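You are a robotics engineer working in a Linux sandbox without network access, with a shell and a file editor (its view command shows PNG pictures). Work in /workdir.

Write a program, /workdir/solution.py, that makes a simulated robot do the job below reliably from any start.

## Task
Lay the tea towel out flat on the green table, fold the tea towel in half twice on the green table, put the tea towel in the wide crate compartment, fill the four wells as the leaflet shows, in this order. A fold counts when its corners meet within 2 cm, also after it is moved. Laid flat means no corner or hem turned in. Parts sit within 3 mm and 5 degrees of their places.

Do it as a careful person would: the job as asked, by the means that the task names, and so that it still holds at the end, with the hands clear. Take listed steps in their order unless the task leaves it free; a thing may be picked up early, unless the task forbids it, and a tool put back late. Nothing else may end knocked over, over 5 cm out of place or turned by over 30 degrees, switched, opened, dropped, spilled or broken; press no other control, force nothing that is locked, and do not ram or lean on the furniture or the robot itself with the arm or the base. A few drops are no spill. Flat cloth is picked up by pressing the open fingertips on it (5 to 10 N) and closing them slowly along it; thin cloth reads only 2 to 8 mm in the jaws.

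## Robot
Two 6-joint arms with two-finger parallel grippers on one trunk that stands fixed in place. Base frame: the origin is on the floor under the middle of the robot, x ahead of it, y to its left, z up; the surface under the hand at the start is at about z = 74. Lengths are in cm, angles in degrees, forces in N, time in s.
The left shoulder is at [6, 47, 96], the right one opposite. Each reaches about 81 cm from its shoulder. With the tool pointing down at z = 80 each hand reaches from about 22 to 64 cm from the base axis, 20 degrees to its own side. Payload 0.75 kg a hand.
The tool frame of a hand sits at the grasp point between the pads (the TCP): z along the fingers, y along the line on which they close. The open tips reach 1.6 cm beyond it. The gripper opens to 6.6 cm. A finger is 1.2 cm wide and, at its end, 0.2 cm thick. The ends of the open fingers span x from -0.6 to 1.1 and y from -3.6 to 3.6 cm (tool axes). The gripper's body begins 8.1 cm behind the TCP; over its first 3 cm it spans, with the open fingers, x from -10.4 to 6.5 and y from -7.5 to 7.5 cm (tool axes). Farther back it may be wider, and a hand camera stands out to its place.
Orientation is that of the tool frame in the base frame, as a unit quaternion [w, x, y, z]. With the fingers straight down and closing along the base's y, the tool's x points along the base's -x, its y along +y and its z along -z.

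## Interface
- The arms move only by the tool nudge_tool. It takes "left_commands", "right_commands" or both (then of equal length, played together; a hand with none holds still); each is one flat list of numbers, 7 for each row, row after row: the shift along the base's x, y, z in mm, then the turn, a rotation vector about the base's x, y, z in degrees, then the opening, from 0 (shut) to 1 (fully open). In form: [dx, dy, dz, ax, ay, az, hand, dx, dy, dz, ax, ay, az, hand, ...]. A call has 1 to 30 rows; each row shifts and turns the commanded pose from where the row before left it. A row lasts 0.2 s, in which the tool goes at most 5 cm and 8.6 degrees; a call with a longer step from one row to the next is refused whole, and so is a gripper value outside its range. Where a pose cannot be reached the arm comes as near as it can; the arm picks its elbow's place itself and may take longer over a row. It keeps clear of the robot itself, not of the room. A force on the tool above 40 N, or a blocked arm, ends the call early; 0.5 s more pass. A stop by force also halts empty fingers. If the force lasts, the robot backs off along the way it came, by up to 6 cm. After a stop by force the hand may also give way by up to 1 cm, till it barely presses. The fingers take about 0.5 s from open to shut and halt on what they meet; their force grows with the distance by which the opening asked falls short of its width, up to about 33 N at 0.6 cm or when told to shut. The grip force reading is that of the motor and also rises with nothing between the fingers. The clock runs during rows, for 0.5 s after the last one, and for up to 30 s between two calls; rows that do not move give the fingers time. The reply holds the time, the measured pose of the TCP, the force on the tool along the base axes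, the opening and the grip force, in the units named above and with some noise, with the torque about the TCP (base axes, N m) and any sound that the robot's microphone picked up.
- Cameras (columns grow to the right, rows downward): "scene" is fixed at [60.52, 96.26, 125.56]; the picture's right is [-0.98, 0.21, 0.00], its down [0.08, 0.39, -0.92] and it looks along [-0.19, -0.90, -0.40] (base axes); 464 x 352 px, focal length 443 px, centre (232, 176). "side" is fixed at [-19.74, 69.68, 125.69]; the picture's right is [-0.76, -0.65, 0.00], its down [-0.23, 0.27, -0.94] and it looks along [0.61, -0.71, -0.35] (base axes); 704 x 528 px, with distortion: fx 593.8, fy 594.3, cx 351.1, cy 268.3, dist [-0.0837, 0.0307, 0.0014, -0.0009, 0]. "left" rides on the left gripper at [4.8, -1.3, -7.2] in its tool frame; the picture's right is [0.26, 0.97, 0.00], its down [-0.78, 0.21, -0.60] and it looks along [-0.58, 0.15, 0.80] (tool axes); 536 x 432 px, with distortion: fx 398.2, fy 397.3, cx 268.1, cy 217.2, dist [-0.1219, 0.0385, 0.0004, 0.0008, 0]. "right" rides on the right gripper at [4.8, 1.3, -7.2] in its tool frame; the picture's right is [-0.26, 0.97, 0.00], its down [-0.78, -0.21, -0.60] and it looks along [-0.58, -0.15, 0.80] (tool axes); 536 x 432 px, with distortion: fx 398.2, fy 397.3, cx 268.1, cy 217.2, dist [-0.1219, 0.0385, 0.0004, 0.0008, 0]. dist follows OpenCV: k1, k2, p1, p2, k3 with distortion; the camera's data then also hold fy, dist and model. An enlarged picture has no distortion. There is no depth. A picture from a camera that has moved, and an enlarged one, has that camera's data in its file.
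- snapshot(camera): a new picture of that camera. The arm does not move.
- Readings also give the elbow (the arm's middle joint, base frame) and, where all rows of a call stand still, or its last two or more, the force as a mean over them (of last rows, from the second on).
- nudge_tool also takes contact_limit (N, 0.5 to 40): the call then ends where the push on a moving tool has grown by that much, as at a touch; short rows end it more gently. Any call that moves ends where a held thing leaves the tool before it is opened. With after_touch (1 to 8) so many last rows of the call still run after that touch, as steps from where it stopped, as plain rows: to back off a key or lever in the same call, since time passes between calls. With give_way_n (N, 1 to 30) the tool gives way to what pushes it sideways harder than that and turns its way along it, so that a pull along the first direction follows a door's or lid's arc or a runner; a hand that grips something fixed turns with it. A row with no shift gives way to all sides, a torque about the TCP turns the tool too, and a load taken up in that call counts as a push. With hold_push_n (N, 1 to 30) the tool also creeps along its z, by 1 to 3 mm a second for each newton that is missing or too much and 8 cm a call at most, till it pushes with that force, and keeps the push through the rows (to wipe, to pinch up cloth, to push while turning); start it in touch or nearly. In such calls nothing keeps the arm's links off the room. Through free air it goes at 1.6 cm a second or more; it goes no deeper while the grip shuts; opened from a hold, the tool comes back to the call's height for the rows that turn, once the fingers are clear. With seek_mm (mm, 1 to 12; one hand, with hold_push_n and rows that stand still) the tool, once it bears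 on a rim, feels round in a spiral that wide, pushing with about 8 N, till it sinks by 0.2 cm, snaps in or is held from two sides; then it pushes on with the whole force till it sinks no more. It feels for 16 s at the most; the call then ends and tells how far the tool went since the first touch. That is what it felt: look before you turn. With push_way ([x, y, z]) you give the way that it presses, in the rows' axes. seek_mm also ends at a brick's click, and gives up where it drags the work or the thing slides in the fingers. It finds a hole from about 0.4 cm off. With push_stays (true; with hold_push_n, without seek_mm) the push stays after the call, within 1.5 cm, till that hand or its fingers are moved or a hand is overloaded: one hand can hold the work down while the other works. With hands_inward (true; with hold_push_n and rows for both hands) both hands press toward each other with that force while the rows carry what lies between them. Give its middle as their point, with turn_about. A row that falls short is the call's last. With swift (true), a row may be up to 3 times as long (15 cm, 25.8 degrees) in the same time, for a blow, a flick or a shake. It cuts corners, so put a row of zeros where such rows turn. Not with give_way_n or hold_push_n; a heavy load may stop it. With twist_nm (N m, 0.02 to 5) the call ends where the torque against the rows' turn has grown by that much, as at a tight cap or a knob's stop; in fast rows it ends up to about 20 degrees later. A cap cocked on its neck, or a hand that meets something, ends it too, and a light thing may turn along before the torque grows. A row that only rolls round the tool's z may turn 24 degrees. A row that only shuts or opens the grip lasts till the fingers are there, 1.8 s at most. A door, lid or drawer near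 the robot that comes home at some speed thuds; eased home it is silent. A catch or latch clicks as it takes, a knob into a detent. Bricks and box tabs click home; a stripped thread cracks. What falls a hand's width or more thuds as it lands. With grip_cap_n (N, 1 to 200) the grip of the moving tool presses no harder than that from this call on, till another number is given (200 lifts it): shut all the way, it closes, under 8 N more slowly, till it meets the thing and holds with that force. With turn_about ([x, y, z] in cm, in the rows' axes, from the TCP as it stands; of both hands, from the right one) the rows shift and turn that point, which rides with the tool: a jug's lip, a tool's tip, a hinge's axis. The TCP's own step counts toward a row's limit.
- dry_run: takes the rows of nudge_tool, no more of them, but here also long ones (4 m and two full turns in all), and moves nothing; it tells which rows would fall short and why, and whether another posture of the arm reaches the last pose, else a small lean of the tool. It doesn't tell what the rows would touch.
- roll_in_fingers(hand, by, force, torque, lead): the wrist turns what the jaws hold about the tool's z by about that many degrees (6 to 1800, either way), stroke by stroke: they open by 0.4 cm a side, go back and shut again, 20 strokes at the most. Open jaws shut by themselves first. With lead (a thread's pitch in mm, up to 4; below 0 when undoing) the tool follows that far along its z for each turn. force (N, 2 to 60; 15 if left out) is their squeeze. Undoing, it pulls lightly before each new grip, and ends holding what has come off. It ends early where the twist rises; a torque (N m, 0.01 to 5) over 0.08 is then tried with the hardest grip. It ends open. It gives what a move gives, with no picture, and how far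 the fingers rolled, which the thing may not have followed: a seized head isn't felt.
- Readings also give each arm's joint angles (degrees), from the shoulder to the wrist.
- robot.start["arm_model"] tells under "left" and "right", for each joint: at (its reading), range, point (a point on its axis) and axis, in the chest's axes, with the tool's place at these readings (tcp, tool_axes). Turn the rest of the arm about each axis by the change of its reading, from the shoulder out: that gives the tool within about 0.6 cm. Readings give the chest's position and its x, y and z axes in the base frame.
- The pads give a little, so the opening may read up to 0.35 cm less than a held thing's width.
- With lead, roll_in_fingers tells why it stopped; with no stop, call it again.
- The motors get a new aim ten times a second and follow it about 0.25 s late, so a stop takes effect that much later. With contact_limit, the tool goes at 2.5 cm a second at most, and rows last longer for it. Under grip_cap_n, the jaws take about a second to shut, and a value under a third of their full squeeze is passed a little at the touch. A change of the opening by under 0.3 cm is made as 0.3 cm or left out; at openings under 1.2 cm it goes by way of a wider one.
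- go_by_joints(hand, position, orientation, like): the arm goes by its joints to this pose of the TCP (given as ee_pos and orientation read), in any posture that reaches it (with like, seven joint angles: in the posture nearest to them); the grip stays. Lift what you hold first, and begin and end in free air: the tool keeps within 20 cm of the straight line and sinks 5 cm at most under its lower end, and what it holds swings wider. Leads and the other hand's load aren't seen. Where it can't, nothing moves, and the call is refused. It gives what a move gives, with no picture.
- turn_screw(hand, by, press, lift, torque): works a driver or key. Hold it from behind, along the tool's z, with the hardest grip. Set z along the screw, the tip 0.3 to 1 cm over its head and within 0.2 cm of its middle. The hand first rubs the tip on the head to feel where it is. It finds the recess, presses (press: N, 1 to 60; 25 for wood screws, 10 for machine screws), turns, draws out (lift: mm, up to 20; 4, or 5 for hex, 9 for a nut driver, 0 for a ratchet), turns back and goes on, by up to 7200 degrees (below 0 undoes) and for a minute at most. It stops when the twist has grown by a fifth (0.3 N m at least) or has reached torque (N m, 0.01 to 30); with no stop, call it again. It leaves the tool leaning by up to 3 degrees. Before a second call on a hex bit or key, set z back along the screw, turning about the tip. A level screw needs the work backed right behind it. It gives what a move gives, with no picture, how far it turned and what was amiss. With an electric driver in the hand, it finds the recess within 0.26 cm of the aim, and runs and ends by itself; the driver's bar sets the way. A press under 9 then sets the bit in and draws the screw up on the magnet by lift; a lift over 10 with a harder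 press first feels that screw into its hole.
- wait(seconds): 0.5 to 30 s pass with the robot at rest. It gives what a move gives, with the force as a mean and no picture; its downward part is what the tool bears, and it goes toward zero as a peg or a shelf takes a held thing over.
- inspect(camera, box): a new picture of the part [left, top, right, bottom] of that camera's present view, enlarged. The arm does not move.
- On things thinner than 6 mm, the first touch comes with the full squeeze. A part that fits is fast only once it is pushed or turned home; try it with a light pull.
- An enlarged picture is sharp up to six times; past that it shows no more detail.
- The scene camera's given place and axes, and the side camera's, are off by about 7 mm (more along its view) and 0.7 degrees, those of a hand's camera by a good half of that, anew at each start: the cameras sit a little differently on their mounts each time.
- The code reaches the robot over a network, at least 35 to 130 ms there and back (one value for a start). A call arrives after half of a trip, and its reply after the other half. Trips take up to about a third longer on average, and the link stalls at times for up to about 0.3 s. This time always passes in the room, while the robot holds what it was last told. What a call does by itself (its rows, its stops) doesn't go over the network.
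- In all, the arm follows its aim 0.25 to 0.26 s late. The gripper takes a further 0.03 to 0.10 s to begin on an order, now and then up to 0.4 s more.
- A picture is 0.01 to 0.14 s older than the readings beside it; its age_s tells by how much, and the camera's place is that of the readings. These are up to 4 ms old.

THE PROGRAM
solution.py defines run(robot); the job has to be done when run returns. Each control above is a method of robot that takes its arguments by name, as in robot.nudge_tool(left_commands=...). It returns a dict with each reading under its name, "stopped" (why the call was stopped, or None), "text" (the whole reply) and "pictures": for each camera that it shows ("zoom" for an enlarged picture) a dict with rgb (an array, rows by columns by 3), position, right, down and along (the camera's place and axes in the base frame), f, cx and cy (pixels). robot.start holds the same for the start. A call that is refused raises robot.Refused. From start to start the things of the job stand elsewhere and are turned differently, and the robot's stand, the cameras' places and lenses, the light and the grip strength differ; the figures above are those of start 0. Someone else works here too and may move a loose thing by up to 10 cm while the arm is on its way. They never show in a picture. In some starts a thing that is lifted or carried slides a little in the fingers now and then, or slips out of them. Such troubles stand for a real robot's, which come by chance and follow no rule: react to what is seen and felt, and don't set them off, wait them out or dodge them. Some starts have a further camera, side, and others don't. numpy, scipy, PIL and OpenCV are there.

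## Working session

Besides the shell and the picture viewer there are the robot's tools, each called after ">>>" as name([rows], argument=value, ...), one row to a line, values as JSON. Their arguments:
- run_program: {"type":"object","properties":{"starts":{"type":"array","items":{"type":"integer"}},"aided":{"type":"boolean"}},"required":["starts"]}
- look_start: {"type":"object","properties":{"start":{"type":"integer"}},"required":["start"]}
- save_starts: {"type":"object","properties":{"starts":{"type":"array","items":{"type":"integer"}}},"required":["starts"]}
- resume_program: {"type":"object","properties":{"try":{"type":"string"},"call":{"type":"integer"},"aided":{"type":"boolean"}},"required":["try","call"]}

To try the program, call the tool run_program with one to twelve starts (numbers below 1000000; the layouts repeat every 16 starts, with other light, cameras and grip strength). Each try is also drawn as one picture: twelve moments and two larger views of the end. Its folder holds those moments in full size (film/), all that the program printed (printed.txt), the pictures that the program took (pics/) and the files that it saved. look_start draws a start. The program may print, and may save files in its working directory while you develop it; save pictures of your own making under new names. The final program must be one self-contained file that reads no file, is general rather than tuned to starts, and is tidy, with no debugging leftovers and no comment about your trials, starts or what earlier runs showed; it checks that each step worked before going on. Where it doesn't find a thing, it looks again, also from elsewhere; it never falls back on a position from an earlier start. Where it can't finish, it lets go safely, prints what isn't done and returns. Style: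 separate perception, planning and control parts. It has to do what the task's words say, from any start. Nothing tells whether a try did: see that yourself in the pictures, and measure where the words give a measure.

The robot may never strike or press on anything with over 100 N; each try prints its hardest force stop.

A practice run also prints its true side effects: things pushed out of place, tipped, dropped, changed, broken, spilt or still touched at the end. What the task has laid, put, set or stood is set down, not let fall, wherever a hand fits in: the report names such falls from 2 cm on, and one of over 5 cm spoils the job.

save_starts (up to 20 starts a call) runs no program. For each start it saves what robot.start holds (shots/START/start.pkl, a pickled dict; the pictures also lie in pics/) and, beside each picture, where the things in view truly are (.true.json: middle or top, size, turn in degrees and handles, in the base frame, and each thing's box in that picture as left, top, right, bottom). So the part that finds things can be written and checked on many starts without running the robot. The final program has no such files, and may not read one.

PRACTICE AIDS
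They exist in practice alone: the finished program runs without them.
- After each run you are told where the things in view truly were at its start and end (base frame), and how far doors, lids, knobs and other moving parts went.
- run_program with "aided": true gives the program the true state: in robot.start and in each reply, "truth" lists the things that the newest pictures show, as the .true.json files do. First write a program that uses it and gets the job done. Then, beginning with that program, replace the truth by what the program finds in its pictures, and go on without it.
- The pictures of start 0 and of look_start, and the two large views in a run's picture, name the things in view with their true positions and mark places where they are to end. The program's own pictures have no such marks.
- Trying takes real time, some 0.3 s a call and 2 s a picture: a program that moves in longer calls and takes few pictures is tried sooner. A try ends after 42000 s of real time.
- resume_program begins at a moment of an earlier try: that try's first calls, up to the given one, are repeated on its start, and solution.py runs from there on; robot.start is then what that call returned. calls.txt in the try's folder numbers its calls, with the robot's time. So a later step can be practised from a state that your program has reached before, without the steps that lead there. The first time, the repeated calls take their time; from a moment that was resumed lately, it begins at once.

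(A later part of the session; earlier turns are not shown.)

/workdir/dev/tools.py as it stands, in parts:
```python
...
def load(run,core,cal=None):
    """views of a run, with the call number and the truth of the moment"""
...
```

```bash
cd /workdir/dev; cat > slips.py <<'E'
import glob,pickle,re,sys,numpy as np
for d in sorted(glob.glob('/workdir/runs/'+sys.argv[1]+'*')):
    try: txt=open(d+'/dev.txt').read()
    except: continue
    if 'stopped in row' not in txt: continue
    L=pickle.load(open(d+'/log.pkl','rb')); last=L[0][2]; T={}
    for i,(n,kw,r) in enumerate(L):
        s=r.get('stopped')
        if s:
            h='left' if 'left hand' in s else 'right'
            tag=[l for l in txt.split('\n') if re.match(r'\[(\d+) ',l) and int(re.match(r'\[(\d+) ',l)[1])<i and 'NOTE' not in l]
            after={}
            for _,_,r2 in L[i:i+14]:
                for t in r2.get('truth',[]):
                    if 'tilt' in t and abs(t['tilt'])>20: after[t['name']]=t['tilt']
            print(d.split('/')[-1],i,h[0],re.sub(r'stopped in |\(\w+ hand\)|; the comm.*','',s)[:52],'of',len(kw.get(h+'_commands',[]))//7,'op %.2f>%.2f'%(last[h+'_opening'],r[h+'_opening']),'z %.0f>%.0f'%(last[h+'_ee_pos'][2],r[h+'_ee_pos'][2]),(tag[-1].split('] ')[1][:14] if tag else ''),after or '')
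        if 'left_ee_pos' in r: last=r
E
python3 slips.py 0
```

```text
005_start1 43 r row 9 : the held thing left the tool of 11 op 4.00>0.40 z 76>76 dz -0.6 r [ 52 
008_start5 34 l row 1 : the force on the tool passed its limit at 50 of 3 op 1.65>1.43 z 76>76 touch r [ 44.1 {'blue matchbox': 90}
008_start5 47 r row 1 : the force on the tool passed its limit at 50 of 3 op 4.47>3.70 z 76>76 touch r [ 27.3 {'blue matchbox': 90}
008_start5 52 r row 3 : the held thing left the tool of 6 op 0.15>0.00 z 76>77 touch r [ 27.3 {'blue matchbox': 90}
009_start15 16 l row 6 : the held thing left the tool of 18 op 2.87>0.04 z 78>87 got small oil  
010_start15 104 l row 16 : the held thing left the tool of 21 op 4.47>0.57 z 76>76 touch r [ 36.7 
010_start3 48 r row 4 : the held thing left the tool of 5 op 0.50>0.00 z 76>78  
010_start3 143 r row 13 : the held thing left the tool of 21 op 3.96>1.28 z 76>76 touch r [ 32.2 
010_start5 116 r row 9 : the held thing left the tool of 13 op 3.98>1.14 z 76>76 touch r [ 33.7 
010_start5 150 l row 12 : the held thing left the tool of 21 op 3.92>1.56 z 76>76 touch r [ 33.4 
011_start3 47 l row 6 : the held thing left the tool of 14 op 5.32>0.46 z 78>87 got candle tin 
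011_start37 41 l row 5 : the held thing left the tool of 17 op 1.74>0.00 z 80>89 got wax melt b {'wax melt bar': 90}
011_start53 94 r row 5 : the held thing left the tool of 5 op 0.11>0.04 z 76>77  
011_start69 109 l row 8 : the held thing left the tool of 12 op 4.61>0.94 z 76>76 touch r [ 24.7 
012_start19 58 l row 4 : the held thing left the tool of 5 op 0.02>0.00 z 76>77  
012_start51 57 l row 4 : the held thing left the tool of 5 op 0.00>0.00 z 76>77  
012_start67 46 l row 3 : the held thing left the tool of 5 op 6.60>3.31 z 81>78 got wax melt b {'candle tin': 89}
012_start67 55 l row 3 : the held thing left the tool of 13 op 5.71>0.96 z 79>86 got candle tin {'candle tin': 89}
012_start83 47 l row 5 : the held thing left the tool of 14 op 5.30>0.66 z 78>87 got candle tin 
012_start85 81 r row 11 : the arm was blocked of 11 op 6.59>5.40 z 102>86 variant alpha  
013_start21 56 r row 6 : the held thing left the tool of 9 op 5.41>0.90 z 76>76 touch r [28.96 
013_start5 56 r row 6 : the held thing left the tool of 9 op 5.39>1.21 z 76>76 touch r [29.27 
013_start5 96 l row 6 : the arm was blocked (hand on the other arm) of 9 op 0.00>4.82 z 81>81 FOLD1 CALL 95 
013_start5 97 l row 6 : the arm was blocked (hand on the other arm) of 15 op 4.82>4.82 z 81>80 FOLD1 CALL 95 
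013_start5 98 l row 4 : the arm was blocked (hand on the other arm) of 6 op 4.82>4.82 z 80>78 FOLD1 CALL 95 
013_start5 107 l row 6 : the arm was blocked (hand on the robot's bod of 9 op 4.91>5.02 z 80>79 retry open 0.4 
013_start5 108 l row 1 : the arm was blocked (hand on the other arm) of 6 op 5.02>5.04 z 79>79 retry open 0.4 
013_start5 109 l row 1 : the arm was blocked (hand on the other arm) of 9 op 5.04>5.02 z 79>79 touch r [ 31.  
013_start5 110 l row 4 : the arm was blocked (arm near the robot's bo of 8 op 5.02>0.00 z 79>79 shut r [ 31.   
013_start5 116 l row 2 : the arm was blocked (hand on the robot's bod of 3 op 0.00>5.32 z 79>80 retry open 0.4 
013_start5 127 l row 6 : the arm was blocked (hand on the robot's bod of 9 op 5.68>5.63 z 80>79 retry open 0.4 
013_start5 128 l row 1 : the arm was blocked (hand on the other arm) of 6 op 5.63>5.70 z 79>79 retry open 0.4 
013_start5 129 l row 1 : the arm was blocked (hand on the other arm) of 9 op 5.70>5.72 z 79>79 touch r [ 30.9 
013_start5 130 l row 4 : the arm was blocked (arm near the robot's bo of 8 op 5.72>0.00 z 79>80 shut r [ 31.06 
013_start53 17 l row 4 : the held thing left the tool of 12 op 2.81>0.00 z 78>87 got small oil  
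013_start67 133 l row 7 : the arm was blocked (hand on the other arm) of 9 op 0.00>4.75 z 81>82 FOLD1 CALL 132 
013_start67 134 l row 7 : the arm was blocked (hand on the other arm) of 13 op 4.75>4.75 z 82>80 FOLD1 CALL 132 
013_start67 135 l row 4 : the arm was blocked (hand on the other arm) of 6 op 4.75>4.75 z 80>78 FOLD1 CALL 132 
013_start67 136 l row 6 : the arm was blocked (hand on the other arm) of 9 op 4.75>0.77 z 78>78 touch r [49.74 
013_start67 137 l row 8 : the arm was blocked (hand on the other arm) of 9 op 0.77>0.00 z 78>79 shut r [52.97  
013_start83 92 r row 3 : the held thing left the tool of 3 op 0.82>0.23 z 76>79 shut r [27.67  
013_start83 131 r row 8 : the force on the tool passed its limit at 88 of 9 op 0.00>4.76 z 81>82 FOLD1 CALL 130 
013_start83 132 l row 6 : the arm was blocked (hand on the other arm) of 8 op 4.80>4.80 z 82>78 FOLD1 CALL 130 
013_start83 133 l row 5 : the arm was blocked (hand on the other arm) of 6 op 4.80>4.80 z 78>76 FOLD1 CALL 130 
013_start83 134 l row 4 : the arm was blocked (hand on the other arm) of 9 op 4.80>2.42 z 76>76 touch r [49.55 
013_start83 135 l row 8 : the arm was blocked (hand on the other arm) of 8 op 2.42>0.00 z 76>79 shut r [49.64  
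013_start83 141 l row 4 : the arm was blocked (hand on the other arm) of 4 op 0.00>5.15 z 79>83 retry open 0.4 
014_start37 42 r row 8 : the held thing left the tool of 25 op 0.15>0.00 z 78>95 TRY 0 {'right' 
014_start51 11 l row 4 : the held thing left the tool of 17 op 1.74>0.00 z 79>89  
015_start51 11 l row 5 : the held thing left the tool of 16 op 3.09>0.00 z 78>88  
015_start67 33 l row 2 : the held thing left the tool of 2 op 0.19>0.00 z 76>78 parked open 0. 
015_start85 17 l row 13 : the held thing left the tool of 21 op 2.89>0.00 z 78>89  {'small oil bottle': 90}
016_start21 59 l row 2 : the held thing left the tool of 2 op 0.14>0.00 z 76>78 AGAIN 1 
016_start37 11 l row 4 : the held thing left the tool of 23 op 1.74>0.00 z 79>89  
016_start37 17 l row 4 : the held thing left the tool of 21 op 3.00>0.00 z 78>87  
016_start37 60 l row 2 : the held thing left the tool of 2 op 0.00>0.00 z 76>78 AGAIN 1 
016_start51 5 l row 4 : the held thing left the tool of 14 op 1.74>0.00 z 80>89  
016_start85 61 r row 2 : the held thing left the tool of 2 op 0.00>0.00 z 76>78 AGAIN 1 
017_start83 27 l row 4 : the held thing left the tool of 16 op 5.30>1.29 z 78>87  
018_start53 107 l row 2 : the held thing left the tool of 2 op 0.00>0.00 z 76>78 FLAT CALL 101 
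018_start85 20 l row 8 : the held thing left the tool of 21 op 2.92>0.11 z 78>89  
019_start21 13 l row 5 : the held thing left the tool of 23 op 1.73>0.00 z 79>89  
```

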